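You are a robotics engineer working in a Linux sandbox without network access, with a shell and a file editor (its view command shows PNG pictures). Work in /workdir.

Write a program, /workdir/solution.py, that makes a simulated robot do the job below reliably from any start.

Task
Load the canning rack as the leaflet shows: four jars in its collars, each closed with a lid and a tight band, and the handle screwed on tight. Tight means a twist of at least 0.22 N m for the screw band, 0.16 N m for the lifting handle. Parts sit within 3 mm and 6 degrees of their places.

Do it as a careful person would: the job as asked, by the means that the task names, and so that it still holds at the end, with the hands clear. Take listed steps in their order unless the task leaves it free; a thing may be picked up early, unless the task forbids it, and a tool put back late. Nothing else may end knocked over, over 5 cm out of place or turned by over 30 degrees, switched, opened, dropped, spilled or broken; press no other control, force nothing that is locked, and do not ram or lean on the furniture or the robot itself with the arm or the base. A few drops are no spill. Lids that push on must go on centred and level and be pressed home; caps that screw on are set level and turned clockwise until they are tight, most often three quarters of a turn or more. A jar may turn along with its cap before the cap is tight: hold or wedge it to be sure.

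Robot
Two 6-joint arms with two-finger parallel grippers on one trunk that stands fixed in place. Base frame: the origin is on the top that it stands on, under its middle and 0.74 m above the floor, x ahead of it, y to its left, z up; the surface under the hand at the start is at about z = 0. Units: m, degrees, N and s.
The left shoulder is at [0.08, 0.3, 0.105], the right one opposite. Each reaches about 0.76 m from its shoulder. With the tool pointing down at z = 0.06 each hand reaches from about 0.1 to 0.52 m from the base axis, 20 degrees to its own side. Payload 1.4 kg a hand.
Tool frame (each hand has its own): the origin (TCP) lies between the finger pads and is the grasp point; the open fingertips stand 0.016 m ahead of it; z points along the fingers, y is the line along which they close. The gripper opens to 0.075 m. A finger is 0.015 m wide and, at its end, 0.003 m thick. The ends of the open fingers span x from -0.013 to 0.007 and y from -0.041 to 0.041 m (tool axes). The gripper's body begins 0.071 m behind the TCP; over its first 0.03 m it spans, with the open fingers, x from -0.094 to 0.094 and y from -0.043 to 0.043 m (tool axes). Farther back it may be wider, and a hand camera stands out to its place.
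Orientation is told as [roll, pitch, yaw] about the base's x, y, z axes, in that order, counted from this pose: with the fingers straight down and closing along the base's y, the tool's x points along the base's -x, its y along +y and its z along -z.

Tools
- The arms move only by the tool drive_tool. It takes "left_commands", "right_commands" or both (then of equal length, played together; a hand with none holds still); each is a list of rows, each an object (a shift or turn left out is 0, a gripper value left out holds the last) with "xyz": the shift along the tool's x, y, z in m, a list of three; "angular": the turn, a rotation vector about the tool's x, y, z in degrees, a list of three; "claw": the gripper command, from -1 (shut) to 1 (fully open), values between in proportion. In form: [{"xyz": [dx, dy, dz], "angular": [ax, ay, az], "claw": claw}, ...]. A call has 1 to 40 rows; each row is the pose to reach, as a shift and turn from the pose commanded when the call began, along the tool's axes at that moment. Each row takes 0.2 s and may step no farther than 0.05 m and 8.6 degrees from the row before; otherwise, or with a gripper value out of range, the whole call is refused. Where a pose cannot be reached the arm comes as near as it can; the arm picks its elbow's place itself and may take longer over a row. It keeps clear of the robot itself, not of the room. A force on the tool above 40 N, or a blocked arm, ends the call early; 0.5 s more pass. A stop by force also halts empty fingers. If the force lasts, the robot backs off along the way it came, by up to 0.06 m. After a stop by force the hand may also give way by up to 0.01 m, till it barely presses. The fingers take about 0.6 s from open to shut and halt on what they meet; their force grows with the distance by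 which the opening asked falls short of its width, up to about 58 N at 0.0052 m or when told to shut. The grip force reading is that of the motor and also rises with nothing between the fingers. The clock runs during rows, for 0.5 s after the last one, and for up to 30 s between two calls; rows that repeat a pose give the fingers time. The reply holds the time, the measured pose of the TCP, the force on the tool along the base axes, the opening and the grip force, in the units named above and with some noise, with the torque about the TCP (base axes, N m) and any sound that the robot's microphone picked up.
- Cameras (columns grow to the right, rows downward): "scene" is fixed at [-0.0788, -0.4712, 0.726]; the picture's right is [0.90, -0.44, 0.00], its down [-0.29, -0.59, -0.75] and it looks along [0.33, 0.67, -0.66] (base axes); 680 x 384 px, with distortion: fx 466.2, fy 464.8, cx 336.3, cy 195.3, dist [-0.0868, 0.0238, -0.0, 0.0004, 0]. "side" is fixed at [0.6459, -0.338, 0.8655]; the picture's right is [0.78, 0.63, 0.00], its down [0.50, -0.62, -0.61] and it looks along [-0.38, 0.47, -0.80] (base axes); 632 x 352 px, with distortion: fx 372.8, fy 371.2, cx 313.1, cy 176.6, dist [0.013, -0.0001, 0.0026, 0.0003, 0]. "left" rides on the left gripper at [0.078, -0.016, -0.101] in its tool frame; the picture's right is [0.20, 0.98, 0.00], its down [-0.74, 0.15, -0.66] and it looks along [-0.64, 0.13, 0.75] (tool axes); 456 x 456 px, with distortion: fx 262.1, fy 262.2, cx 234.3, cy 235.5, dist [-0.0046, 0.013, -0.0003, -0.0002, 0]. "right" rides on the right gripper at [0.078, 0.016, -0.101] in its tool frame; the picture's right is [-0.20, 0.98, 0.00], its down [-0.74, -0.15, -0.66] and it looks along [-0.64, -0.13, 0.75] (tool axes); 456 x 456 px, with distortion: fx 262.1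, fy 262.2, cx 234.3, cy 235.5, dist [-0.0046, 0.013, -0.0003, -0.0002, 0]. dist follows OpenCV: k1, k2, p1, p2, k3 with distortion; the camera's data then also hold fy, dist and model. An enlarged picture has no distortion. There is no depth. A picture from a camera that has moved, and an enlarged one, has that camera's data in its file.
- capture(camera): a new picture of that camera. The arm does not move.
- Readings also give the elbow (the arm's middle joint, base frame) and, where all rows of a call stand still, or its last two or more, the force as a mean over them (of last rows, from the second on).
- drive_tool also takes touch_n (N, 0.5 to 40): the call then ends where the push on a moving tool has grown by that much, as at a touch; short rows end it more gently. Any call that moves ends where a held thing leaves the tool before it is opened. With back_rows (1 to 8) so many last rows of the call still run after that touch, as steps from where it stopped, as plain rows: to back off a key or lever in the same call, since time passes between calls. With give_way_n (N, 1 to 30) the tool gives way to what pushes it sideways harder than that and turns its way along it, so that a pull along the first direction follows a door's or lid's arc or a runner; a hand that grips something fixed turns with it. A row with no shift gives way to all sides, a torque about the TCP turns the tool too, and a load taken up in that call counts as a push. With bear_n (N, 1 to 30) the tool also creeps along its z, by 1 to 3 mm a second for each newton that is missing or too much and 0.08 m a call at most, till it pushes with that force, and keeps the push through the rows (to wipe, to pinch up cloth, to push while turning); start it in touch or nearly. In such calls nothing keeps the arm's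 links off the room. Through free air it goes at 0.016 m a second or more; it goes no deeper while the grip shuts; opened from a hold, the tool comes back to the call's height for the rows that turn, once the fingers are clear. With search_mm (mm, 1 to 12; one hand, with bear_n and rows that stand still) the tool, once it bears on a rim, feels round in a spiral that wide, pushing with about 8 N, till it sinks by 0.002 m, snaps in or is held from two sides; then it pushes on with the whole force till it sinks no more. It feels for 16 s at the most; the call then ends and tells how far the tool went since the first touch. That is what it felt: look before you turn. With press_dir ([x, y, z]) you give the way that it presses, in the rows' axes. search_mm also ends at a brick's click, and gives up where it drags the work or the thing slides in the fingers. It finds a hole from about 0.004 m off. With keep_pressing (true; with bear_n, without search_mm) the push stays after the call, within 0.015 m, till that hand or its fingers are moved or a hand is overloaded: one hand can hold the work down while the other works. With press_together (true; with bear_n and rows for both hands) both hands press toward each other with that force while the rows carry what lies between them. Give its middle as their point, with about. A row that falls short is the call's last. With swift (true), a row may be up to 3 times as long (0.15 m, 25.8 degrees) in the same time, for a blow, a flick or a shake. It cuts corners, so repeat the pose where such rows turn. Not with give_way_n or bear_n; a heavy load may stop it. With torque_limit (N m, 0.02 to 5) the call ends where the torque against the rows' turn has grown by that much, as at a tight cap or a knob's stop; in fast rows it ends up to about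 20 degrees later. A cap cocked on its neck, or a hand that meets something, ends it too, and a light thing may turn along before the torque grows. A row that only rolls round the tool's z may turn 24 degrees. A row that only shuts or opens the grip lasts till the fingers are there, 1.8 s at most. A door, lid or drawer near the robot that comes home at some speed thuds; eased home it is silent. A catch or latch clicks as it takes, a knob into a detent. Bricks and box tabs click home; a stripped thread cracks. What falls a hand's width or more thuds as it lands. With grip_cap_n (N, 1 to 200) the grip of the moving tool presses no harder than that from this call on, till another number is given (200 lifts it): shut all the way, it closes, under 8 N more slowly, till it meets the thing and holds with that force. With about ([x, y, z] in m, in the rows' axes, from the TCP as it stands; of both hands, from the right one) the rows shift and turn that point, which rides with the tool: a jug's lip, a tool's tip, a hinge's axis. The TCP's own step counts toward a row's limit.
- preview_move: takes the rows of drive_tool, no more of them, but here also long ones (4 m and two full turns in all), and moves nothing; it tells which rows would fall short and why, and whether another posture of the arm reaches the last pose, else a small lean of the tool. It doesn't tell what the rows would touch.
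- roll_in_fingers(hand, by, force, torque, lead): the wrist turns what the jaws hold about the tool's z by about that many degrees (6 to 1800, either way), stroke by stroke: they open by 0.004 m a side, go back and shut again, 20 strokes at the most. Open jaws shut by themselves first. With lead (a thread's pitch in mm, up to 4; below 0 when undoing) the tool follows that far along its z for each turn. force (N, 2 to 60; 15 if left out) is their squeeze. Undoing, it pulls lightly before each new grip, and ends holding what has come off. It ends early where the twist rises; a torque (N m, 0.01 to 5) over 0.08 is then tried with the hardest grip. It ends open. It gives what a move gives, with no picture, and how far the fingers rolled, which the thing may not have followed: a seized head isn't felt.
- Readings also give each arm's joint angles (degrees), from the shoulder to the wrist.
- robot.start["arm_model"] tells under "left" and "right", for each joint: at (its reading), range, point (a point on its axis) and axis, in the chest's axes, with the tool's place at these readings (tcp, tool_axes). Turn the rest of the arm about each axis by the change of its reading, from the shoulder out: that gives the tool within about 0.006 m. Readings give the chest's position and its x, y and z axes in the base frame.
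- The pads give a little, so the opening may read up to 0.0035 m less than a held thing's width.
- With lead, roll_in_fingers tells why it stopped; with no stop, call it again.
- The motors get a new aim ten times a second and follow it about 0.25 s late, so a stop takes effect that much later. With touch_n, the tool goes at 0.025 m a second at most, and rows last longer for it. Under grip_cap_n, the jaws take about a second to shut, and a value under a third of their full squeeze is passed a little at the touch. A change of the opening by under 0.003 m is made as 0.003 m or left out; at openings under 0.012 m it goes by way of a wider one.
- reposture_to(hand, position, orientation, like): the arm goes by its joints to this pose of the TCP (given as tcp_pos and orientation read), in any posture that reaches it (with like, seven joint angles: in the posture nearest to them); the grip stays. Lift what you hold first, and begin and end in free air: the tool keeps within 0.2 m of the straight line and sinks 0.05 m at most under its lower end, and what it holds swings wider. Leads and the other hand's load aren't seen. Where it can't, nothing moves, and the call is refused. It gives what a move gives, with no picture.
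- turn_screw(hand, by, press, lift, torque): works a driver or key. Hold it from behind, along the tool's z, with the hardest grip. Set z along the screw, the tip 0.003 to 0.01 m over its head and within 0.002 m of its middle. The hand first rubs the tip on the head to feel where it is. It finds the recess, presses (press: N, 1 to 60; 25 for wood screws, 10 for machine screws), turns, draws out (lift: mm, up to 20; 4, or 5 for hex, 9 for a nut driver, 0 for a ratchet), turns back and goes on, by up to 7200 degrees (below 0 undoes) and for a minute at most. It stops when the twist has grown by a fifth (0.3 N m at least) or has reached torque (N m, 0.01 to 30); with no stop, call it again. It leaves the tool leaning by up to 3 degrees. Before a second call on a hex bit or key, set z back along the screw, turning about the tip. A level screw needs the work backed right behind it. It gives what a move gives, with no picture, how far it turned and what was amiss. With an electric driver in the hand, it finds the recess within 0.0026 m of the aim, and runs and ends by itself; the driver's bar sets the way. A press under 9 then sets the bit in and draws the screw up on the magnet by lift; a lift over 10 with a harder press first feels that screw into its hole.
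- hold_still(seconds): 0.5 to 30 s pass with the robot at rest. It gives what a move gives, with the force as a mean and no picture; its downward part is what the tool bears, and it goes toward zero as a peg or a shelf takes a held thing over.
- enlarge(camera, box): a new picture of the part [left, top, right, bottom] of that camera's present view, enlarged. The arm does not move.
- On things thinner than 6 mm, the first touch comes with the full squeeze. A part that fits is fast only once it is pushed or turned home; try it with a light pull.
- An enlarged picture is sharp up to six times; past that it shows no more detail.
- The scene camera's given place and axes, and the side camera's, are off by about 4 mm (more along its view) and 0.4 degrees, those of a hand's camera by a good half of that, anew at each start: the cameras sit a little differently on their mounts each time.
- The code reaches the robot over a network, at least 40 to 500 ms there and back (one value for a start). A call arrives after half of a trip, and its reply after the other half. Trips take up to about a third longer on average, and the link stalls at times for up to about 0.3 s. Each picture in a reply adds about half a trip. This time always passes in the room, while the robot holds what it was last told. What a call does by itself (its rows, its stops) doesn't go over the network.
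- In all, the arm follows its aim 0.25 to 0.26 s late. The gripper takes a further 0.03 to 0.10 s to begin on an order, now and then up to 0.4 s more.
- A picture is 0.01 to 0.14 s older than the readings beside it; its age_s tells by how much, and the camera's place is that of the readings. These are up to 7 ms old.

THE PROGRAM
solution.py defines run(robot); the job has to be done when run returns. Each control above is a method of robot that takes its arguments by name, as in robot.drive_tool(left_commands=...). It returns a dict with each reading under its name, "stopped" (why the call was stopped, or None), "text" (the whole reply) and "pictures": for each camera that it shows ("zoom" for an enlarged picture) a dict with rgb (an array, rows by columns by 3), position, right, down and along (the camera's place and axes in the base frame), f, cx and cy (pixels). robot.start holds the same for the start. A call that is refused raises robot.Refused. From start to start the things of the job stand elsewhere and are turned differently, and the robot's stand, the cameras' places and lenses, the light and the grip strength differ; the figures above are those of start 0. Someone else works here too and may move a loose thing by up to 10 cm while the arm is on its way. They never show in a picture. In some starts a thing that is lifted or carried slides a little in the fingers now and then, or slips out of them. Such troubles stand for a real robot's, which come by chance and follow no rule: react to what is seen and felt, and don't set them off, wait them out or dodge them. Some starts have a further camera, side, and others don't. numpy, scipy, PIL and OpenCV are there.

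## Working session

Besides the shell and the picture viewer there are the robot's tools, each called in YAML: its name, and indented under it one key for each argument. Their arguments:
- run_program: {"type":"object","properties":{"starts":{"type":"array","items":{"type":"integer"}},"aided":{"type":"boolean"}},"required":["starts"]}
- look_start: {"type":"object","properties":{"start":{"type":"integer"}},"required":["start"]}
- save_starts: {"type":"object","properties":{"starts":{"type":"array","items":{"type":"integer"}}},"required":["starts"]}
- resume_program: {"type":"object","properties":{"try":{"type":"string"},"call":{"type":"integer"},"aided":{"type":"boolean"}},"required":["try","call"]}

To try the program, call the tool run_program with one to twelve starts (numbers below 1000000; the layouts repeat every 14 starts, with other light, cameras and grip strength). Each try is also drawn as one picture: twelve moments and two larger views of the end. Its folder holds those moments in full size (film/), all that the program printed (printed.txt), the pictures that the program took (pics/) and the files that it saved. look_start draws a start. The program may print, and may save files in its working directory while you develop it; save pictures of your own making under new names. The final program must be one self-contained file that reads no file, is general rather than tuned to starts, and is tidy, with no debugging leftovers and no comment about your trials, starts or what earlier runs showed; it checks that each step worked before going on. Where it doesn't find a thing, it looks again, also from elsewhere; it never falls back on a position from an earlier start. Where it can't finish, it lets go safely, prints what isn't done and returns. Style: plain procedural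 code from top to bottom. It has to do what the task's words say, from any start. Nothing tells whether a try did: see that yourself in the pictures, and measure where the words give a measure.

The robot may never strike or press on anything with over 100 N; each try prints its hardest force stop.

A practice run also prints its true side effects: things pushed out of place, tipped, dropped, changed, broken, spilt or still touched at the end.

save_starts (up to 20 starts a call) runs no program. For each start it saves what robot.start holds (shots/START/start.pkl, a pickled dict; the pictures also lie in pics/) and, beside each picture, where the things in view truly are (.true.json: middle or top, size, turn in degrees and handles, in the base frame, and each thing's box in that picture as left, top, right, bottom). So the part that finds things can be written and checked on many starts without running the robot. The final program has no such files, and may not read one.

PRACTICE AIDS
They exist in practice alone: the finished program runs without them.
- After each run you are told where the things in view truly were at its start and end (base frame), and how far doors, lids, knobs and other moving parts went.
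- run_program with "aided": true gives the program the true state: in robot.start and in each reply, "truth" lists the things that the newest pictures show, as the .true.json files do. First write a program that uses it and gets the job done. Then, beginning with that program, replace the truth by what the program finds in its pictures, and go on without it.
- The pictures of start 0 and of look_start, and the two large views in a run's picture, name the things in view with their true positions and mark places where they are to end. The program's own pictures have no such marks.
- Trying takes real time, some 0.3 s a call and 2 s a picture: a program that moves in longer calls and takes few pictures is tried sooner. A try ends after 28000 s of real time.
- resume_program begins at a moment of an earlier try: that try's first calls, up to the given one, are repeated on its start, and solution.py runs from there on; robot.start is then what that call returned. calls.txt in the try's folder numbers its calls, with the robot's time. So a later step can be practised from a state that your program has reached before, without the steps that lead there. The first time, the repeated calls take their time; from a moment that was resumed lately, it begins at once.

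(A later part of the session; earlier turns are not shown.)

```bash
cd /workdir && cat src/p3_motion.py src/p4_map.py
```

```text
# ---------------------------------------------------------------- moving and looking

def make_arms(robot):
    """Each arm's state; the latest reply is shared between them."""
    reply = dict(robot.start)
    views = {hand: make_view(robot.start["pictures"][hand], None) for hand in HANDS}
    return {hand: {"robot": robot, "hand": hand, "errors": np.zeros(17), "reply": reply, "lens": view["lens"],
                   "pixels": np.array(view["rgb"].shape[1::-1]), "held": None} for hand, view in views.items()}


def reading(arm, name):
    return arm["reply"][arm["hand"] + "_" + name]


def tcp_pose(arm):
    return true_pose(arm["hand"], arm["errors"], read_pose(arm["reply"], arm["hand"]))


def joints_now(arm):
    return inverse(arm["hand"], read_pose(arm["reply"], arm["hand"]))


def reaches(arm, pose, room=0.02):
    return joint_room(joints_for(arm, pose)) > room


def within_reach(arm, pose):
    """The pose, shifted toward the middle of the arm's range by as much as it needs."""
    direction, distance = bearing(arm["hand"], pose[0])
    step = 0.005 * np.sign(0.28 - distance) * np.array([np.cos(direction), np.sin(direction), 0])
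    shifted = [(pose[0] + count * step, pose[1]) for count in range(int(abs(0.28 - distance) / 0.005) + 1)]
    return next((each for each in shifted if reaches(arm, each, 0.05)), shifted[-1])


def drive(arm, rows, **options):
    arm["reply"].update(arm["robot"].drive_tool(**{arm["hand"] + "_commands": rows}, **options))
    return arm["reply"]["stopped"]


def row_to(start, pose):
    """The drive_tool row that leads from one pose to another."""
    return {"xyz": ((pose[0] - start[0]) @ start[1]).tolist(),
            "angular": np.degrees(turn_between(start[1], pose[1]) @ start[1]).tolist()}


def joint_path(corners, step=np.radians(2)):
    path = [corners[0]]
    for a, b in zip(corners, corners[1:]):
        path.extend(np.linspace(a, b, int(np.abs(b - a).max() / step) + 2)[1:])


def follow(arm, corners, stride=0.04, claw=None, **options):
    """Move through these joint angles, easing in and out. Returns why it stopped, or None."""
    path = joint_path([joints_now(arm)] + list(corners))
    poses = [forward(arm["hand"], q) for q in path]
    steps = [max(np.linalg.norm(b[0] - a[0]) / stride, np.linalg.norm(turn_between(a[1], b[1])) / np.radians(7.8))
             for a, b in zip(poses, poses[1:])]
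    progress = np.r_[0, np.cumsum(steps)]
    ease = min(0.5, progress[-1] / 3)
    marks = np.r_[np.linspace(ease, progress[-1] - ease, int(progress[-1] - 2 * ease) + 2), progress[-1]]
    poses = [forward(arm["hand"], [np.interp(mark, progress, angle) for angle in path.T]) for mark in marks]
    start = forward(arm["hand"], path[0])
    while poses:
        batch, poses = poses[:40], poses[40:]
        rows = [row_to(start, pose) for pose in batch]
        stopped = drive(arm, rows if claw is None else [{**row, "claw": claw} for row in rows], **options)
        if stopped:
            return stopped
        start = batch[-1]
    return None


def slide(arm, pose, stride=0.02, **options):
    """Move in a straight line to a pose near by. Returns why it stopped, or None."""
    start = tcp_pose(arm)
    spin = turn_between(start[1], pose[1])
    parts = np.linspace(0, 1, int(np.linalg.norm(pose[0] - start[0]) / 0.02) + 2)[1:]
    corners = [joints_for(arm, (start[0] + part * (pose[0] - start[0]), turn(part * spin) @ start[1])) for part in parts]
    return follow(arm, corners, stride, **options)


def settle(arm, pose, within=0.0007, tries=4):
    """Work the joints' friction out until the TCP rests at the pose; returns the distance left."""
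    aim = forward(arm["hand"], joints_for(arm, pose))
    for attempt in range(tries + 1):
        now = read_pose(arm["reply"], arm["hand"])
        gap, twist = np.linalg.norm(aim[0] - now[0]), np.linalg.norm(turn_between(now[1], aim[1]))
        if attempt == tries or (gap < within and twist < np.radians(0.6)):
            return gap
        if gap > 0.01 or twist > np.radians(4):
            slide(arm, pose)
        else:
            part = 1 if gap > 0.0025 else 0.7
            drive(arm, [{name: [part * value for value in values] for name, values in row_to(now, aim).items()}] * 2)


def creep(arm, pose, way, beyond):
    """Move gently in the direction way to a pose and that far beyond, or to a touch. Returns the distance left.

    The joints' friction can feel like a touch, so an early one counts only if the tool then gets no farther.
    """
    left = np.inf
    for _ in range(4):
        stopped = slide(arm, (pose[0] + beyond * way, pose[1]), touch_n=6)
        before, left = left, (pose[0] - tcp_pose(arm)[0]) @ way
        if not stopped or left < 0.002 or before - left < 0.0007:
            break
    return left


def claw_for(opening):
    return float(np.clip(2 * opening / OPENING - 1, -1, 1))


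def set_fingers(arm, opening, **options):
    drive(arm, [{"claw": claw_for(opening)}] * 2, **options)


def camera_pose(arm):
    return compose(tcp_pose(arm), camera_mount(arm["hand"], arm["errors"]))


def look(arm, box=None):
    """A new view from the hand's camera, of the whole picture or of an enlarged box."""
    robot, hand = arm["robot"], arm["hand"]
    if box is None:
        picture = robot.capture(camera=hand)["pictures"][hand]
    else:
        picture = robot.enlarge(camera=hand, box=[int(value) for value in box])["pictures"]["zoom"]
    return {**make_view(picture, camera_pose(arm)), "hand": hand, "read": read_pose(arm["reply"], hand),
            "opening": reading(arm, "gripper_width"), "held": arm["held"]}


def look_at(arm, point, half):
    """An enlarged view of what lies within half of a point."""
    whole = {"lens": arm["lens"], "dist": np.zeros(5), "pose": camera_pose(arm)}
    size = np.clip(arm["lens"][0, 0] * half / (np.asarray(point) - whole["pose"][0]).dot(whole["pose"][1][:, 2]), 40, 220)
    middle = np.clip(project(whole, point), size, arm["pixels"] - size)
    return look(arm, np.r_[middle - size, middle + size])


def looking_pose(arm, point, height, lean, twist=0.0, off=np.radians(20)):
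    """The pose at this height from which the camera has the point that far off the fingers' direction."""
    axes = tool_axes(bearing(arm["hand"], point)[0], lean) @ turn(UP * twist)
    sight, camera = axes @ [-np.sin(off), 0, np.cos(off)], axes @ (CAMERA_PLACE * [1, 0, 1])
    return point - camera + sight * (height + camera[2] - point[2]) / sight[2], axes


# ---------------------------------------------------------------- what stands where

MAP_STEP = 0.005
MAP_GRID = level_grid([0.3, 0, 0], 1.05, MAP_STEP)[100:-100]


def map_value(layer, points):
    cells = (np.asarray(points)[..., :2] - MAP_GRID[0, 0, :2]) / MAP_STEP
    return ndimage.map_coordinates(layer, np.moveaxis(cells, -1, 0), order=1, mode="nearest")


def distance_to(cells):
    return MAP_STEP * ndimage.distance_transform_edt(~cells) if cells.any() else np.ones(cells.shape)


def bare_cells(view, colours):
    """The map's cells in which this view sees the bare bench."""
    sight = MAP_GRID - view["pose"][0]
    steep = np.hypot(sight[..., 0], sight[..., 1]) < np.tan(np.radians(66)) * view["pose"][0][2]
    return steep & lookup(view, ndimage.binary_opening(colours["wood"], iterations=2), MAP_GRID)


def draw_map(world):
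    """Distances to tall and to low obstacles. Tall is what lies off the bench or covers much of it."""
    labels = ndimage.label(world["bare"])[0]
    sizes = np.bincount(labels.ravel())[labels] * world["bare"]
    bench = np.zeros(labels.shape, np.uint8)
    cv2.fillConvexPoly(bench, cv2.convexHull(np.argwhere(sizes > 0.1 * sizes.max())[:, ::-1].astype(np.int32)), 1)
    own = np.zeros(labels.shape, bool)
    for centre in [arm_base(hand) for hand in HANDS] + [np.zeros(3)]:
        own |= np.linalg.norm(MAP_GRID - centre, axis=2) < 0.13
    covered = (sizes < 40) & ~own
    if world["rack"] is None:
        covered &= bench == 0
    else:
        covered &= np.abs((MAP_GRID - world["rack"][0]) @ world["rack"][1]).max(2) > PLATE_HALF + 0.015
    to_bulk = distance_to(distance_to(~covered) > 0.06)
    tall = covered & (to_bulk < 0.085)
    for part in world["parts"]:
        near = np.linalg.norm(MAP_GRID - at_height(middle_of(part), 0), axis=2) < (0.065 if part["kind"] == "handle" else 0.04)
        tall &= ~near | (to_bulk < 0.055)
        covered &= ~near | (part["kind"] == "lid")
    world["to_tall"] = distance_to(tall) - distance_to(~tall)
    world["to_low"] = distance_to(ndimage.binary_opening(covered, iterations=2))


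def middle_of(part):
    return part["place"] + part["axis"] * (HANDLE_LENGTH / 2 if part["kind"] == "handle" else 0)


def apart(a, b):
    return np.hypot(*(np.asarray(a) - b)[:2])


def over_rack(world, point, margin=0.0):
    return np.abs(((point - world["rack"][0]) @ world["rack"][1])[:2]).max() < PLATE_HALF + margin


def clashes(a, b):
    """Whether two sightings must be of one and the same thing."""
    kinds = {a["kind"], b["kind"]}
    return apart(middle_of(a), middle_of(b)) < (0.04 if "handle" not in kinds or len(kinds) == 1 else 0.025)


def is_gone(view, colours, part):
    """Whether the view shows the part's place well, and no such part in it."""
    around = part["place"] + circle(0.03, 8) + UP * 0.02
    if np.linalg.norm(part["place"] - view["pose"][0]) > 0.36 or not lookup(view, ~hand_mask(view), around).all():
        return False
    if part["kind"] == "handle":
        return share(view, colours["wood"], part["place"], np.linspace(0, 0.1, 8)[:, None] * part["axis"]) > 0.6
    top = circle(RADIUS[part["kind"]] - 0.005, 12) + UP * 0.8 * HEIGHT[part["kind"]]
    other = colours["wood"] | colours["grey"] if part["kind"] == "lid" else colours["wood"]
    return share(view, other, part["place"], top) > 0.8 and not has_colour(view, colours, part["kind"], part["place"])


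def colours_in(world, view):
    return colours_of(view, world["chroma"][view["hand"]])


def note_parts(world, view):
    """Bring the list of loose parts up to date with what this view shows."""
    colours = colours_in(world, view)
    parts = [part for part in world["parts"] if not is_gone(view, colours, part)]
    eye = view["pose"][0]
    for part in find_round_parts(view, colours) + find_handle(view, colours):
        middle = middle_of(part)
        behind_load = any(top != "collar" for top in world["load"]) and over_rack(
            world, middle + (eye - middle) * (0.07 - middle[2]) / (eye[2] - middle[2]), 0.01)
        bench_around = map_value(world["bare"] * 1.0, middle + circle(0.05, 24)).mean()
        if over_rack(world, middle) or behind_load or bench_around < (0.4 if part["kind"] == "lid" else 0.25):
            continue
        unusual = part["kind"] == "lid" and middle[2] < PEDESTAL_TOP / 2
        part["merit"] = part["score"] * min(1, 0.3 / np.linalg.norm(middle - eye)) * (0.85 if unusual else 1)
        if all(part["merit"] > other["merit"] for other in parts if clashes(part, other)):
            parts = [other for other in parts if not clashes(part, other)] + [part]
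    world["parts"] = parts


def note_bench(world, view):
    world["bare"] |= bare_cells(view, colours_in(world, view))


def forget(world, part):
    world["parts"] = [other for other in world["parts"] if other is not part]


def slot_foot(world, slot, kind):
    return collar_places(world["rack"])[slot] + UP * SEAT[kind]


# ---------------------------------------------------------------- keeping clear

def hand_balls(hand, opening):
    """Balls (x, y, z, radius) that cover the hand, in the tool frame."""
    balls = [[x, y, -0.076, 0.017] for x in (-0.084, -0.046, -0.008) for y in (-0.032, 0, 0.032)]
    balls += [[-0.044, 0, z, 0.032] for z in (-0.11, -0.15, -0.19)]
    balls += [[0.076, -0.016 * SIDE[hand], -0.108, 0.024], [0.04, 0, -0.125, 0.02], [0.0, 0, -0.125, 0.02]]
    for part in np.linspace(0, 1, 7):
        radius = 0.002 + 0.012 * part
        for x in np.linspace(-0.006 - 0.078 * part, 0.007 - radius, 2 + int(3 * part)):
            balls += [[x, side * (opening / 2 + radius), 0.014 - 0.072 * part, radius] for side in (-1, 1)]
    return np.array(balls)


def part_balls(part):
    """Balls that cover the underside of a part."""
    if part["kind"] == "handle":
        return np.array([[*(part["place"] + part["axis"] * along), radius] for along, radius in
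                         ((0.007, 0.01), (0.03, 0.006), (0.05, 0.006), (0.07, 0.006), (0.097, 0.016))])
    across = unit(np.cross(part["axis"], [0, 1, 0.01]))
    frame = np.array([across, np.cross(part["axis"], across), part["axis"]])
    return np.c_[part["place"] + (circle(RADIUS[part["kind"]] - 0.006, 8) + UP * 0.006) @ frame, np.full(8, 0.006)]


def moved_part(pose, part):
    return {**part, "place": pose[0] + pose[1] @ part["place"], "axis": pose[1] @ part["axis"]}


def tool_balls(arm, opening=None, held=None):
    balls = hand_balls(arm["hand"], reading(arm, "gripper_width") if opening is None else opening)
    held = held or arm["held"]
    return balls if held is None else np.r_[balls, part_balls(held)]


def arm_balls(arm, q, balls):
    """The tool's balls, then the wrist motor's, then eight for the arm's links, in the base frame."""
    hand = arm["hand"]
    position, axes = true_pose(hand, arm["errors"], forward(hand, q))
    q = q + arm["errors"][:6]
    wrist = position - axes @ WRIST_TO_TCP
    motor = wrist + axes @ turn(-UP * q[5]) @ [-0.052, 0, -0.016]
    swing = turn(UP * q[0])
    shoulder = arm_base(hand) + arm["errors"][8:11] + swing @ [SHOULDER_OUT, 0, SHOULDER_UP]
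    elbow = shoulder + swing @ [np.sin(q[1]), 0, np.cos(q[1])] * UPPER_ARM
    knuckle = wrist - swing @ [np.sin(q[1:4].sum()), 0, np.cos(q[1:4].sum())] * WRIST_LINK
    links = np.r_[np.linspace(knuckle, elbow, 4), np.linspace(elbow, shoulder, 5)[1:]]
    return np.r_[np.c_[position + balls[:, :3] @ axes.T, balls[:, 3]], [[*motor, 0.048]], np.c_[links, np.full(8, 0.048)]]


def other_arm(world, arm):
    return world["arms"]["left" if arm["hand"] == "right" else "right"]


def obstacles_for(world, arm, spare=None, parked=False):
    """Posts (x, y, radius, top) for all but what stands at the point spare, and the other arm's balls."""
    posts = [[0, 0, 0.05, 1]] + [[*arm_base(hand)[:2], 0.05, 0.15] for hand in HANDS]
    for part in world["parts"]:
        if spare is not None and apart(middle_of(part), spare) < 0.025:
            continue
        if part["kind"] == "handle":
            posts += [[x, y, radius, z + radius] for x, y, z, radius in part_balls(part)]
        else:
            posts.append([*part["place"][:2], RADIUS[part["kind"]], part["place"][2] + HEIGHT[part["kind"]]])
    if world["rack"] is not None:
        tall = SEAT["handle"] + HANDLE_LENGTH + THREAD_TRAVEL
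        rack = [[*world["rack"][0][:2], 0.016, tall if world["handle_on"] else STUD_TOP]]
        for place, top in zip(collar_places(world["rack"]), world["load"]):
            rack += [[*place[:2], 0.046, PLATE_TOP], [*place[:2], RADIUS["collar"], HEIGHT["collar"]],
                     [*place[:2], RADIUS["jar"], SEAT[top] + HEIGHT[top]]]
        posts += [post for post in rack if spare is None or apart(post[:2], spare[:2]) > 0.02]
    other = other_arm(world, arm)
    q = joints_for(other, parking_pose(world, other)) if parked else joints_now(other)
    return np.array(posts), arm_balls(other, q, tool_balls(other))


def ball_gap(a, b):
    return (np.linalg.norm(a[:, None, :3] - b[:, :3], axis=2) - a[:, None, 3] - b[:, 3]).min()


def gaps(world, obstacles, balls):
    """The least gaps to the things near by, to the tall things, and to the robot's links."""
    posts, other = obstacles
    hand, radius = balls[:-8, :3], balls[:-8, 3]
    out = np.linalg.norm(hand[:, None, :2] - posts[:, :2], axis=2) - posts[:, 2]
    up = hand[:, 2:] - posts[:, 3]
    to_posts = np.hypot(np.maximum(out, 0), np.maximum(up, 0)) + np.minimum(np.maximum(out, up), 0)
    to_low = np.maximum(map_value(world["to_low"], hand), hand[:, 2] - 0.008) + 0.005
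    return ((np.minimum(to_posts.min(1), to_low) - radius).min(), (map_value(world["to_tall"], hand) - radius).min(),
            min(ball_gap(balls, other) - 0.015, ball_gap(balls[:-9], balls[-4:])))


def crowding(world, obstacles, balls):
    """A cost that is zero with room to spare and about four at a touch."""
    near, tall, links = gaps(world, obstacles, balls)
    return (4 * max(1 - near / 0.012, 0) ** 2 + 4 * max(1 - links / 0.015, 0) ** 2
            + 2 * max(1 - tall / 0.04, 0) + 3 * max(1 - tall / 0.012, 0))


def stance(hand, swing, radius, z, lean):
    """A pose given by the degrees that the arm swings outward, its distance from the base, height and lean."""
    direction = SIDE[hand] * np.radians(swing)
    return (arm_base(hand) + [radius * np.cos(direction), radius * np.sin(direction), z],
            tool_axes(direction, np.radians(lean)))


def drawn_in(arm, pose, radius, z):
    """The pose drawn in to at most that radius and raised to at least that height."""
    direction, distance = bearing(arm["hand"], pose[0])
    position = pose[0] - max(distance - radius, 0) * np.array([np.cos(direction), np.sin(direction), 0])
    return within_reach(arm, (at_height(position, max(position[2], z)), pose[1]))


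def go_to(world, arm, pose, opening=None):
    """Move to a pose in free air by the clearest of a few ways."""
    obstacles, balls = obstacles_for(world, arm), tool_balls(arm, opening)
    start, goal = joints_now(arm), joints_for(arm, pose)
    ways = [[goal]]
    for radius, z in ((0.3, 0.15), (0.22, 0.17)):
        first, last = (joints_for(arm, drawn_in(arm, each, radius, z)) for each in (tcp_pose(arm), pose))
        ways += [[first, goal], [last, goal], [first, last, goal]]
    first, last = (np.clip(q + np.radians([0, -8, -12, 12, 0, 0]), JOINT_LOW + 0.05, JOINT_HIGH - 0.05) for q in (start, goal))
    ways += [[first, goal], [last, goal], [first, last, goal]]

    def cost(way):
        path = joint_path([start] + way, np.radians(4))
        places = [arm_balls(arm, q, balls) for q in path]
        lengths = [np.linalg.norm(b[:, :3] - a[:, :3], axis=1).max() for a, b in zip(places, places[1:])]
        costs = [crowding(world, obstacles, each) + 20 * max(0.085 - (each[:-8, 2] - each[:-8, 3]).min(), 0) for each in places]
        return np.dot(lengths, 0.5 + np.add(costs[1:], costs[:-1]) / 2) + 0.3 * max(costs) + 100 * (min(map(joint_room, way)) < 0)

    claw = None if opening is None else claw_for(opening)
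    stopped = follow(arm, min(ways, key=cost), 0.03 if arm["held"] else 0.04, claw)
    if stopped and not arm["held"]:
        raise RuntimeError(f"the {arm['hand']} arm was stopped on its way ({stopped})")
    return stopped


def over_bench(world, arm, pose):
    """Whether the hand at this pose is well clear of the walls and of all else that is tall."""
    balls = arm_balls(arm, joints_for(arm, pose), tool_balls(arm))[:-8]
    return (map_value(world["to_tall"], balls[:, :3]) - balls[:, 3]).min() > 0.015


def parking_pose(world, arm):
    """The arm drawn in and swung outward as far as there is room."""
    poses = [stance(arm["hand"], swing, 0.16, 0.17, 10) for swing in (80, 65, 50, 35, 20, 0)]
    return next((pose for pose in poses if over_bench(world, arm, pose)), poses[-1])


def park(world, arm):
    pose = parking_pose(world, arm)
    if np.linalg.norm(tcp_pose(arm)[0] - pose[0]) > 0.05:
        go_to(world, arm, pose)


def travel(world, arm, pose, opening=None):
    """Park the other arm, then go to a pose."""
    park(world, other_arm(world, arm))
    return go_to(world, arm, pose, opening)
```

```bash
cd /workdir && cat src/p5_calib.py src/p6_survey.py
```

```text
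# ---------------------------------------------------------------- calibration

# Usual value and spread of an arm's errors: joint offsets, base tilt, base shift, camera shift, camera turn.
ERROR_UNITS = np.r_[[np.radians(1)] * 8, [0.001] * 6, [np.radians(1)] * 3]
ERROR_MEAN = ERROR_UNITS * [0, -0.1, 0.1, 0, 0, 0, -0.15, -0.7, 0, 0, -0.7, 0, 0, 1, 0, 0, 0]
ERROR_SPREAD = ERROR_UNITS * [0.4, 0.3, 0.4, 2, 1.6, 2.4, 0.2, 0.2, 10, 3, 1, 2.5, 1.5, 1.5, 0.15, 0.15, 0.1]


def fit_errors(sightings, rack):
    """The arms' errors and the rack's pose that best explain the sightings, and how badly they do.

    sightings holds for each hand a list of pairs: the read pose, and the rack's pose in the camera.
    """
    def unpack(values):
        return (dict(zip(sightings, ERROR_MEAN + values[3:].reshape(-1, 17))),
                (rack[0] + [values[0], values[1], 0], turn(UP * values[2]) @ rack[1]))

    def misfit(values):
        errors, placed = unpack(values)
        terms = [(own - ERROR_MEAN) / ERROR_SPREAD for own in errors.values()]
        for hand, own in errors.items():
            mount = camera_mount(hand, own)
            for read, seen in sightings[hand]:
                position, axes = compose(compose(true_pose(hand, own, read), mount), seen)
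                twist = turn_between(placed[1], axes)
                twist[2] = wrap(4 * twist[2]) / 4
                terms += [(position - placed[0]) / 0.0005, twist / np.radians(0.15)]
        return np.concatenate(terms)

    scale = np.r_[0.01, 0.01, 0.03, np.tile(ERROR_SPREAD, len(sightings))]
    fit = least_squares(misfit, 0 * scale, x_scale=scale, loss="soft_l1", f_scale=2)
    return *unpack(fit.x), np.sqrt(np.mean(fit.fun ** 2))


def calibration_views(arm, centre):
    """Five unlike poses from which the hand's camera sees the rack."""
    least = np.clip(140 * (bearing(arm["hand"], centre)[1] - 0.37), 0, 35)
    return [within_reach(arm, looking_pose(arm, centre, height + least / 1500, np.radians(lean + least),
                                           np.radians(twist), np.radians(20 - least / 4)))
            for height, lean, twist in ((0.12, 5, 0), (0.115, 0, 75), (0.14, 25, 0), (0.115, 0, -75), (0.105, 0, 0))]


def sight_rack_all_round(world, arm):
    """Sightings of the rack from five poses, or at a pinch four, that agree with each other; else None."""
    sightings = []
    for count in range(15):
        travel(world, arm, calibration_views(arm, world["rack"][0])[count % 5])
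        drive(arm, [{}])
        view = look(arm)
        seen = sight_rack(view, world["rack"][0], 0.2, world["rack"], False)
        if seen is None:
            continue
        world["rack"] = levelled(seen)
        sightings = sightings[-4:] + [(view["read"], compose(invert(view["pose"]), seen))]
        for agreeing in [sightings] * (len(sightings) == 5) + list(combinations(sightings, 4)) * (count > 8):
            if fit_errors({arm["hand"]: agreeing}, world["rack"])[2] < 1.5:
                return agreeing
    return None


def calibrate(world):
    """Find both arms' errors on the rack. An arm looks anew if the rack was moved since its turn."""
    arms, sightings = world["arms"], {}
    for hand in sorted(HANDS, key=lambda hand: bearing(hand, world["rack"][0])[1]) * 3:
        found = sight_rack_all_round(world, arms[hand])
        if found:
            sightings[hand] = found
        if len(sightings) == 2:
            errors, rack, misfit = fit_errors(sightings, world["rack"])
            if misfit < 1.5:
                world["rack"] = rack
                for name in HANDS:
                    arms[name]["errors"] = errors[name]
                return True
    return False


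# ---------------------------------------------------------------- surveying the bench

def look_from(world, arm, pose):
    travel(world, arm, pose, OPENING)
    view = look(arm)
    world["views"].append(view)
    if world["calibrated"]:
        note_bench(world, view)
        note_parts(world, view)
    else:
        world["chroma"][arm["hand"]] = bench_chroma([each for each in world["views"] if each["hand"] == arm["hand"]])
        note_bench(world, view)
    draw_map(world)


def survey(world, arm, inner, outer):
    """Look from near the arm's base and from farther out, at these swings; outward only where there is room."""
    stances = [(swing, [(0.15, 0.16, 5)]) for swing in inner]
    stances += [(swing, [(0.33 + min(swing + 45, 0) / 700, 0.17, 10), (0.28, 0.2, 20), (0.22, 0.22, 30)]) for swing in outer]
    for swing, choices in stances:
        poses = [stance(arm["hand"], swing, *choice) for choice in choices]
        poses = [pose for pose in poses if swing <= 0 or over_bench(world, arm, pose)]
        if poses:
            look_from(world, arm, poses[0])


def first_sight_of_rack(world):
    for view in world["views"]:
        seen = sight_rack(view, on_level(view, [[view["lens"][0, 2], view["lens"][1, 2] / 2]], 0)[0], 0.2)
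        if seen:
            yield levelled(seen)


def get_bearings(world):
    """Find the rack, calibrate both arms on it, and map the bench and the loose parts."""
    for shift in (0, 12, -12):
        for arm in world["arms"].values():
            survey(world, arm, [], [shift, shift - 35, shift - 60])
            survey(world, arm, np.add([-75, -38, 0, 25, 50, 75, 100], shift), [])
        seen = list(first_sight_of_rack(world))
        if seen:
            world["rack"] = seen[-1]
            if calibrate(world):
                break
    else:
        raise RuntimeError("the rack was not found")
    world["calibrated"] = True
    world["bare"][:] = False
    for view in world["views"]:
        arm = world["arms"][view["hand"]]
        view["pose"] = compose(true_pose(arm["hand"], arm["errors"], view["read"]), camera_mount(arm["hand"], arm["errors"]))
        note_bench(world, view)
    for view in world["views"]:
        note_parts(world, view)
    draw_map(world)
    for arm in world["arms"].values():
        survey(world, arm, [], [30, 60, 90])


def loose_parts(world, kind, count):
    """The likeliest loose parts of a kind, that many at most; the bench is searched again if there are none."""
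    for arm, shift in [(arm, shift) for shift in (15, 0, 8) for arm in world["arms"].values()] + [(None, None)]:
        parts = sorted((part for part in world["parts"] if part["kind"] == kind), key=lambda part: -part["merit"])
        if parts or arm is None:
            return parts[:count]
        survey(world, arm, np.add([90, 55, 20, -15, -50, -85], shift), np.add([-65, -35, -5, 25, 55, 80], shift))


# ---------------------------------------------------------------- keeping track of the rack

def rack_score(world, view, shifts, twists, slack):
    """How well the view bears out the tops in the four collars, with the rack shifted and twisted."""
    total = 0
    for slot, top in enumerate(world["load"]):
        arm = slot_foot(world, slot, top) - world["rack"][0]
        places = world["rack"][0] + shifts + arm + np.multiply.outer(twists, np.cross(UP, arm))
        total = total + outline_score(view, top, places, UP, slack) / 4
    return total


def track_rack(world, view):
    """Follow a small move of the rack. Returns whether it was seen."""
    def score(values, slack):
        return rack_score(world, view, values * [0.0015, 0.0015, 0], values[:, 2] * 0.015, slack)

    values, best = climb(score, 3, 2.0)
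    if best > 0.2:
        world["rack"] = world["rack"][0] + values * [0.0015, 0.0015, 0], turn(UP * values[2] * 0.015) @ world["rack"][1]
    return best > 0.2


def track_stud(world, view):
    """Find the rack's middle exactly, from the holes round the stud. Returns whether they were seen."""
    place, axes = world["rack"]
    pixels = find_holes(view, place, 0.04)
    if len(pixels) < 4:
        return False
    offsets = ((on_level(view, pixels, PLATE_TOP) - place) @ axes)[:, :2] % HOLE_PITCH - HOLE_PITCH / 2
    agreeing = max((np.linalg.norm(offsets - offset, axis=1) < 0.0015 for offset in offsets), key=sum)
    if agreeing.sum() >= 4:
        world["rack"] = place + axes[:, :2] @ offsets[agreeing].mean(0), axes
    return agreeing.sum() >= 4


def seek_rack(world, view):
    """Search the view widely for the rack with its load. Returns whether it was found."""
    step = 0.002
    grid = level_grid(world["rack"][0], 0.2, step)
    layers = {top: np.array([outline_score(view, top, row + UP * SEAT[top], UP, 2.0) for row in grid.reshape(67, -1, 3)])
              .reshape(grid.shape[:2]) for top in set(world["load"])}
    choices = []
    for twist in np.radians(np.arange(-44, 45, 2)):
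        axes = turn(UP * twist) @ world["rack"][1]
        scores = np.sort([ndimage.shift(layers[top], -place[:2] / step, order=1)
                          for top, place in zip(world["load"], collar_places((np.zeros(3), axes)))], 0)
        best = np.unravel_index(scores.sum(0).argmax(), grid.shape[:2])
        choices.append((scores.sum(0)[best], scores[1][best], grid[best], axes))
    _, third_best, place, axes = max(choices, key=lambda choice: choice[0])
    if third_best < 0.25:
        return False
    world["rack"] = place, axes
    track_rack(world, view)
    return True


def find_rack_again(world, arm):
    """Look for the rack from above, and from round about where it last stood. Returns the view that has it."""
    direction = bearing(arm["hand"], world["rack"][0])[0]
    for offset in np.r_[np.zeros((1, 3)), circle(0.07, 6)] @ turn(UP * direction).T:
        lean = np.radians(np.clip(140 * (bearing(arm["hand"], world["rack"][0] + offset)[1] - 0.22), 15, 45))
        height = 0.19 if world["handle_on"] or (arm["held"] and arm["held"]["kind"] == "handle") else 0.17
        travel(world, arm, within_reach(arm, looking_pose(arm, world["rack"][0] + offset, height, lean, 0, np.radians(15))))
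        view = look(arm)
        if seek_rack(world, view):
            return view
    raise RuntimeError("the rack was lost from sight")
```

```bash
cd /workdir && cat src/p7_carry.py
```

```text
# ---------------------------------------------------------------- choosing grips

LEANS = np.radians([0, 10, -10, 20, 28, 36])
ROLLS = np.radians(np.arange(-112, 113, 16))
HOVER = {"jar": 0.135, "lid": 0.118, "band": 0.118, "handle": 0.118}
COSTLY = 12
DETOUR = {"jar": 3, "lid": 6, "band": 1.5, "handle": 3}  # the cost of setting a part down for the other arm
UNDER = {"jar": "collar", "lid": "jar", "band": "lid"}


def tip_height(pose, opening):
    """The height of the lowest corner of the fingertips."""
    tips = np.concatenate([(FINGER_CORNERS[:4] + [0, opening / 2, 0]) * [1, side, 1] for side in (-1, 1)])
    return pose[0][2] + (tips @ pose[1][2]).min()


def grip_pose(part, axes):
    """The pose with these axes in which a part is gripped, drawn back as far as the bench demands."""
    grip = GRIPS[part["kind"]]
    position = part["place"] + part["axis"] * grip["height"] - axes[:, 2] * grip["ahead"]
    bench = part["place"][2] if part["place"][2] < 0.005 else 0
    if part["kind"] == "handle":  # the fingers' slanted edges need room on the shaft
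        position += part["axis"] * 0.009 * np.sign(part["axis"] @ axes[:, 0])
    return position + axes[:, 2] * max(bench - tip_height((position, axes), grip["opening"]), 0) / axes[2, 2], axes


def held_by(pose, part, grip=None):
    """The part in the frame of a tool at this pose, whose axes are kept as those that hold it level."""
    return {**moved_part(invert(pose), part), "level": pose[1], "grip": grip or part["kind"]}


def way_up(arm, pose, kind):
    """The highest pose straight above this one that the arm reaches, and the pose to hover at."""
    height = max(HOVER[kind], pose[0][2] + 0.04)
    above = [(at_height(pose[0], z), pose[1]) for z in np.linspace(height, pose[0][2] + 0.035, 7)]
    back = 0.5 * (height - pose[0][2]) * pose[1][:, 2] * [1, 1, 0] / pose[1][2, 2]
    return (next((each for each in above if reaches(arm, each, 0.04)), None),
            within_reach(arm, (at_height(pose[0] + back, height), pose[1])))


def pose_cost(world, arm, obstacles, pose, held):
    """How crowded and how strained the way down to a pose is, with open fingers and with the part in them."""
    room = joint_room(joints_for(arm, pose))
    above, hover = way_up(arm, pose, held["kind"]) if room > 0.05 else (None, None)
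    if above is None:
        return np.inf
    balls = tool_balls(arm, GRIPS[held["kind"]]["opening"], held)
    way = joint_path([joints_for(arm, each) for each in (pose, above, hover)], np.radians(12))
    costs = [crowding(world, obstacles, arm_balls(arm, q, balls)) for q in way[1:]]
    costs.append(crowding(world, obstacles, arm_balls(arm, way[0], hand_balls(arm["hand"], GRIPS[held["kind"]]["opening"]))))
    failures = sum(np.linalg.norm(pose[0] - other[0]) < 0.02 and np.linalg.norm(turn_between(pose[1], other[1])) < 0.5
                   for other in world["failed"])
    return max(costs) + max(1 - room / 0.2, 0) + 0.1 * abs(way[0][5]) + 5 * apart(above[0], hover[0]) + 1.5 * failures


def best_pose(world, arm, held, middle):
    """The least cost of having the held part level with its middle at a point, and the pose for that."""
    obstacles = obstacles_for(world, arm, middle, parked=True)
    yaw = bearing(arm["hand"], middle)[0] - np.arctan2(-held["level"][0, 1], held["level"][1, 1])
    poses = [(middle - axes @ middle_of(held), axes) for axes in (turn(UP * (yaw + roll)) @ held["level"] for roll in ROLLS)]
    return min(((pose_cost(world, arm, obstacles, pose, held), pose) for pose in poses), key=lambda choice: choice[0])


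def grip_choices(world, part):
    """For each arm and lean: the arm, the cost of holding an upright part where it is, and the pose."""
    return [(arm, *best_pose(world, arm, held_by(grip_pose(part, tool_axes(0, lean)), part), part["place"]))
            for arm in world["arms"].values() for lean in LEANS]


def next_errand(world, kind, slots):
    """The part to fetch next, the arm and pose to grip it with, and its slot; no slot means: bring it nearer."""
    parts = loose_parts(world, kind, len(slots))
    if not parts:
        raise RuntimeError(f"no further {kind} was found")
    sources = [grip_choices(world, part) for part in parts]
    targets = [grip_choices(world, upright(kind, slot_foot(world, slot, kind))) for slot in slots]
    leaning = np.tile((LEANS / np.radians(20)) ** 2 + 0.3 * (LEANS != 0), 2)
    errands = {}
    for i, source in enumerate(sources):
        lifting = leaning + [cost for _, cost, _ in source]
        for j, target in enumerate(targets):
            direct = lifting + [cost for _, cost, _ in target]
            detour = lifting.min() + min(leaning + [cost for _, cost, _ in target]) + DETOUR[kind]
            best = direct.argmin() if direct.min() <= detour else lifting.argmin()
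            errands[i, j] = (min(direct.min(), detour, 1000), lifting[best] - leaning[best], leaning[best],
                             (parts[i], source[best][0], source[best][2], slots[j] if direct.min() <= detour else None))
    pairs = zip(*linear_sum_assignment([[errands[i, j][0] for j in range(len(slots))] for i in range(len(parts))]))
    _, lifting, _, errand = min((errands[pair] for pair in pairs), key=lambda each: each[1] - 0.5 * each[2])
    if lifting > COSTLY:
        forget(world, errand[0])
        raise RuntimeError(f"no {kind} can be gripped without knocking something")
    return errand


def free_spot(world, arms, kind):
    """The roomiest place on the bench that these arms reach well."""
    room = np.minimum(np.minimum(world["to_low"], world["to_tall"] - 0.05), 0.12)
    for x, y, radius, top in obstacles_for(world, arms[0])[0]:
        room = np.minimum(room, np.hypot(MAP_GRID[..., 0] - x, MAP_GRID[..., 1] - y) - radius - min(top, 0.1) / 3)
    room = np.minimum(room, 0.09 if kind == "handle" else 0.065)
    for arm in arms:
        distance = np.linalg.norm(MAP_GRID - arm_base(arm["hand"]), axis=2)
        room -= np.maximum(0.12 - MAP_GRID[..., 0], 0)
        room -= 0.4 * np.maximum(distance - 0.41, 0) + 0.02 * np.abs(distance - 0.3) + (distance > 0.5)
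    return MAP_GRID[np.unravel_index(room.argmax(), room.shape)]


# ---------------------------------------------------------------- picking up and setting down

def raised(pose, by):
    return pose[0] + UP * by, pose[1]


def holds(arm, grip=None):
    """Whether the fingers stand as far apart as the held part is wide."""
    return abs(reading(arm, "gripper_width") - GRIPS[grip or arm["held"]["grip"]]["width"]) < 0.0045


def rise(arm, kind):
    """Go straight up and on to the hovering height. Returns why it stopped, or None."""
    now = tcp_pose(arm)
    above, hover = way_up(arm, now, kind)
    steps = [] if above is None else [(position, now[1]) for position in np.linspace(now[0], above[0], 4)[1:]]
    return follow(arm, [joints_for(arm, pose) for pose in steps + [hover]], 0.018)


def look_round(world, arm):
    view = look(arm)
    note_bench(world, view)
    note_parts(world, view)
    draw_map(world)
    return view


def let_slip(world, arm):
    """The part has left the fingers: open them and see where it went."""
    kind, arm["held"] = arm["held"]["kind"], None
    set_fingers(arm, OPENING)
    here = at_height(tcp_pose(arm)[0], 0)
    travel(world, arm, within_reach(arm, looking_pose(arm, here, 0.17, np.radians(15))))
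    look_round(world, arm)
    if kind in UNDER and over_rack(world, here, 0.05):
        view = find_rack_again(world, arm)
        for slot in open_slots(world, kind):
            seen = fit_resting(view, upright(kind, set_down_place(world, slot, kind)))
            if seen["score"] > LEAST_SCORE[kind] and has_colour(view, colours_in(world, view), kind, seen["place"]):
                world["load"][slot] = kind


def seen_again(world, arm, part):
    """A loose part as a new look from here has it, or None if it is no longer in its place."""
    forget(world, part)
    view = look_round(world, arm)
    seen = next((other for other in world["parts"] if clashes(part, other)), None) or fit_resting(view, part)
    same = seen["kind"] == part["kind"] and apart(seen["place"], part["place"]) < 0.012
    return seen if same and seen["score"] > 0.28 else None


def pick_up(world, arm, part, pose):
    """Grip a loose part and lift it. Returns whether it is in the hand."""
    kind, grip = part["kind"], GRIPS[part["kind"]]
    held = held_by(pose, part)
    above, hover = way_up(arm, pose, kind)
    travel(world, arm, hover, OPENING)
    if not over_rack(world, part["place"]):
        part = seen_again(world, arm, part)
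    world["failed"].append(pose)
    if part is None or pose_cost(world, arm, obstacles_for(world, arm, middle_of(part)), pose, held) > 2 * COSTLY:
        return False
    top = HEIGHT.get(kind, 0.012)
    clear = part["place"][2] + top + 0.011 - tip_height(pose, grip["opening"])
    slide(arm, above, claw=claw_for(grip["opening"]))
    slide(arm, raised(grip_pose(part, pose[1]), clear))
    view = look_at(arm, middle_of(part) + UP * 0.7 * top, 0.07 if kind == "handle" else 0.045)
    seen = fit_resting(view, part, kind != "jar")
    if seen["score"] > 0.25:
        twist = np.cross(moved_part(pose, held)["axis"], seen["axis"])[2]
        pose = grip_pose(seen, turn(UP * twist) @ pose[1])
        to_bench = tip_height(pose, grip["opening"]) < 0.0045
        settle(arm, raised(pose, clear))
        left = creep(arm, pose, -UP, 0.003 * to_bench)
        if left < 0.005:
            settle(arm, raised(pose, (left + 0.0005) * to_bench), 0.0012, 2)
            set_fingers(arm, 0, grip_cap_n=grip["force"])
            if holds(arm, kind):
                forget(world, part)
                arm["held"] = held_by(pose, seen)
                if not rise(arm, kind) and holds(arm):
                    world["failed"].pop()
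                    return True
                let_slip(world, arm)
                return False
            set_fingers(arm, grip["opening"])
    rise(arm, kind)
    forget(world, part)
    look_round(world, arm)
    return False


def measure_held(arm):
    """See where exactly the held part sits in the fingers."""
    pose = tcp_pose(arm)
    part = moved_part(pose, arm["held"])
    if part["kind"] == "handle":
        view = {**look_at(arm, middle_of(part), 0.055), "held": None}
        knob = fit_knob(view, part, pose[1].T[:2])
        seen = fit_socket(view, knob if knob["score"] > 0.12 else part, pose[1].T[:2])
    else:
        view = {**look_at(arm, part["place"] + 0.6 * UP * HEIGHT[part["kind"]], 0.045), "held": None}
        seen = fit_part(view, part, depth=True)
    if seen["score"] > 0.25:
        arm["held"] = moved_part(invert(pose), seen)


def lower(arm, pose, clear):
    """Come to rest that far above a pose, then go down till it touches. Returns the height left."""
    slide(arm, raised(pose, clear), 0.015)
    settle(arm, raised(pose, clear), 0.0005)
    return creep(arm, pose, -UP, 0.003)


def feel_home(arm, pose):
    """Feel round for the opening with a held part that rests on a rim. Returns the height left."""
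    drive(arm, [{}] * 3, bear_n=4, search_mm=4, press_dir=(-UP @ tcp_pose(arm)[1]).tolist())
    drive(arm, [{}] * 8, give_way_n=1)
    return tcp_pose(arm)[0][2] - pose[0][2]


def let_go(arm):
    """Open the fingers and go up. Returns the part as it was left."""
    part = moved_part(tcp_pose(arm), arm["held"])
    arm["held"] = None
    set_fingers(arm, min(GRIPS[part["grip"]]["width"] + 0.016, OPENING))
    rise(arm, part["kind"])
    return part


def set_aside(world, arm, taker):
    """Set the held part down on a free spot of the bench where the arm taker reaches it."""
    held = arm["held"]
    slope = (held["level"] @ held["axis"])[2]
    height = slope * HANDLE_LENGTH / 2 + 0.009 * (1 - slope) if held["kind"] == "handle" else 0
    cost, pose = best_pose(world, arm, held, at_height(free_spot(world, [arm, taker], held["kind"]), height))
    if cost > COSTLY:
        cost, pose = best_pose(world, arm, held, at_height(free_spot(world, [arm], held["kind"]), height))
    above, hover = way_up(arm, pose, held["kind"])
    if travel(world, arm, hover) or slide(arm, above or hover) or not holds(arm):
        return let_slip(world, arm)
    lower(arm, pose, 0.02)
    world["parts"].append({**let_go(arm), "merit": 0})
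    look_round(world, arm)


def open_slots(world, kind):
    return [slot for slot, top in enumerate(world["load"]) if top == UNDER[kind]]


def set_down_place(world, slot, kind):
    return slot_foot(world, slot, kind) + UP * THREAD_TRAVEL * (kind == "band")


def look_into_slot(world, arm, slot, hover):
    """What is topmost in the slot, seen from beside it so that the held part hides none of it; or None."""
    sides = [within_reach(arm, (hover[0] + side * 0.06 * hover[1][:, 1] - 0.012 * hover[1][:, 0] * [1, 1, 0], hover[1]))
             for side in (-1, 1)]
    obstacles, balls = obstacles_for(world, arm, parked=True), tool_balls(arm)
    pose = min(sides, key=lambda side: crowding(world, obstacles, arm_balls(arm, joints_for(arm, side), balls))
               + 10 * apart(side[0], world["rack"][0]) - 30 * abs((side[0] - hover[0]) @ hover[1][:, 1]))
    if travel(world, arm, pose):
        return None
    track_rack(world, look(arm))
    top = upright(world["load"][slot], slot_foot(world, slot, world["load"][slot]))
    seen = fit_resting(look_at(arm, top["place"] + UP * HEIGHT[top["kind"]], 0.045), top)
    return seen if seen["score"] > 0.28 else None


def put_in_slot(world, arm, slot):
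    """Put the held part into its place in the rack. Returns whether it is seen to sit there."""
    kind, under = arm["held"]["kind"], world["load"][slot]
    seat = set_down_place(world, slot, kind)[2]
    for _ in range(4):
        cost, pose = best_pose(world, arm, arm["held"], set_down_place(world, slot, kind))
        if cost > COSTLY or not holds(arm):
            break
        above, hover = way_up(arm, pose, kind)
        below = look_into_slot(world, arm, slot, hover)
        if not holds(arm):
            break
        if below is None:
            find_rack_again(world, arm)
            continue
        if slide(arm, hover):
            continue
        measure_held(arm)
        pose = at_height(below["place"], seat) - pose[1] @ arm["held"]["place"], pose[1]
        slide(arm, above)
        left = lower(arm, pose, SEAT[under] + HEIGHT[under] + 0.008 - seat)
        if kind != "lid" and 0.003 < left < 0.025 and holds(arm):
            left = feel_home(arm, pose)
        if left < (0.004 if kind == "band" else 0.007) and holds(arm):
            let_go(arm)
            return sits_in_slot(world, arm, slot, upright(kind, at_height(below["place"], seat)))
        world["failed"].append(pose)
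        rise(arm, kind)
    if holds(arm):
        set_aside(world, arm, nearer_arm(world, world["rack"][0]))
    else:
        let_slip(world, arm)
    return False


def sits_in_slot(world, arm, slot, part):
    """Check a part that was just let go. One that sits askew is listed as loose, to be taken again."""
    view = look_at(arm, part["place"] + UP * HEIGHT[part["kind"]], 0.06)
    places = level_grid(part["place"], 0.015, 0.001).reshape(-1, 3)
    best = places[outline_score(view, part["kind"], places, UP, 4).argmax()]
    seen = fit_part(view, upright(part["kind"], best), depth=part["kind"] != "jar")
    if seen["score"] < 0.25 or not has_colour(view, colours_in(world, view), part["kind"], seen["place"]):
        look_round(world, arm)
        return False
    if apart(seen["place"], part["place"]) > 0.003 or seen["place"][2] > part["place"][2] + 0.004:
        world["parts"].append({**seen, "merit": 2})
        return False
    world["load"][slot] = part["kind"]
    return True


def nearer_arm(world, point):
    return min(world["arms"].values(), key=lambda arm: bearing(arm["hand"], point)[1])


def fill_slot(world, kind):
    """Fetch one part of this kind and put it into the rack, or at least nearer to it."""
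    part, arm, pose, slot = next_errand(world, kind, open_slots(world, kind))
    if not pick_up(world, arm, part, pose):
        return
    if slot is None:
        set_aside(world, arm, nearer_arm(world, world["rack"][0]))
    else:
        put_in_slot(world, arm, slot)
```

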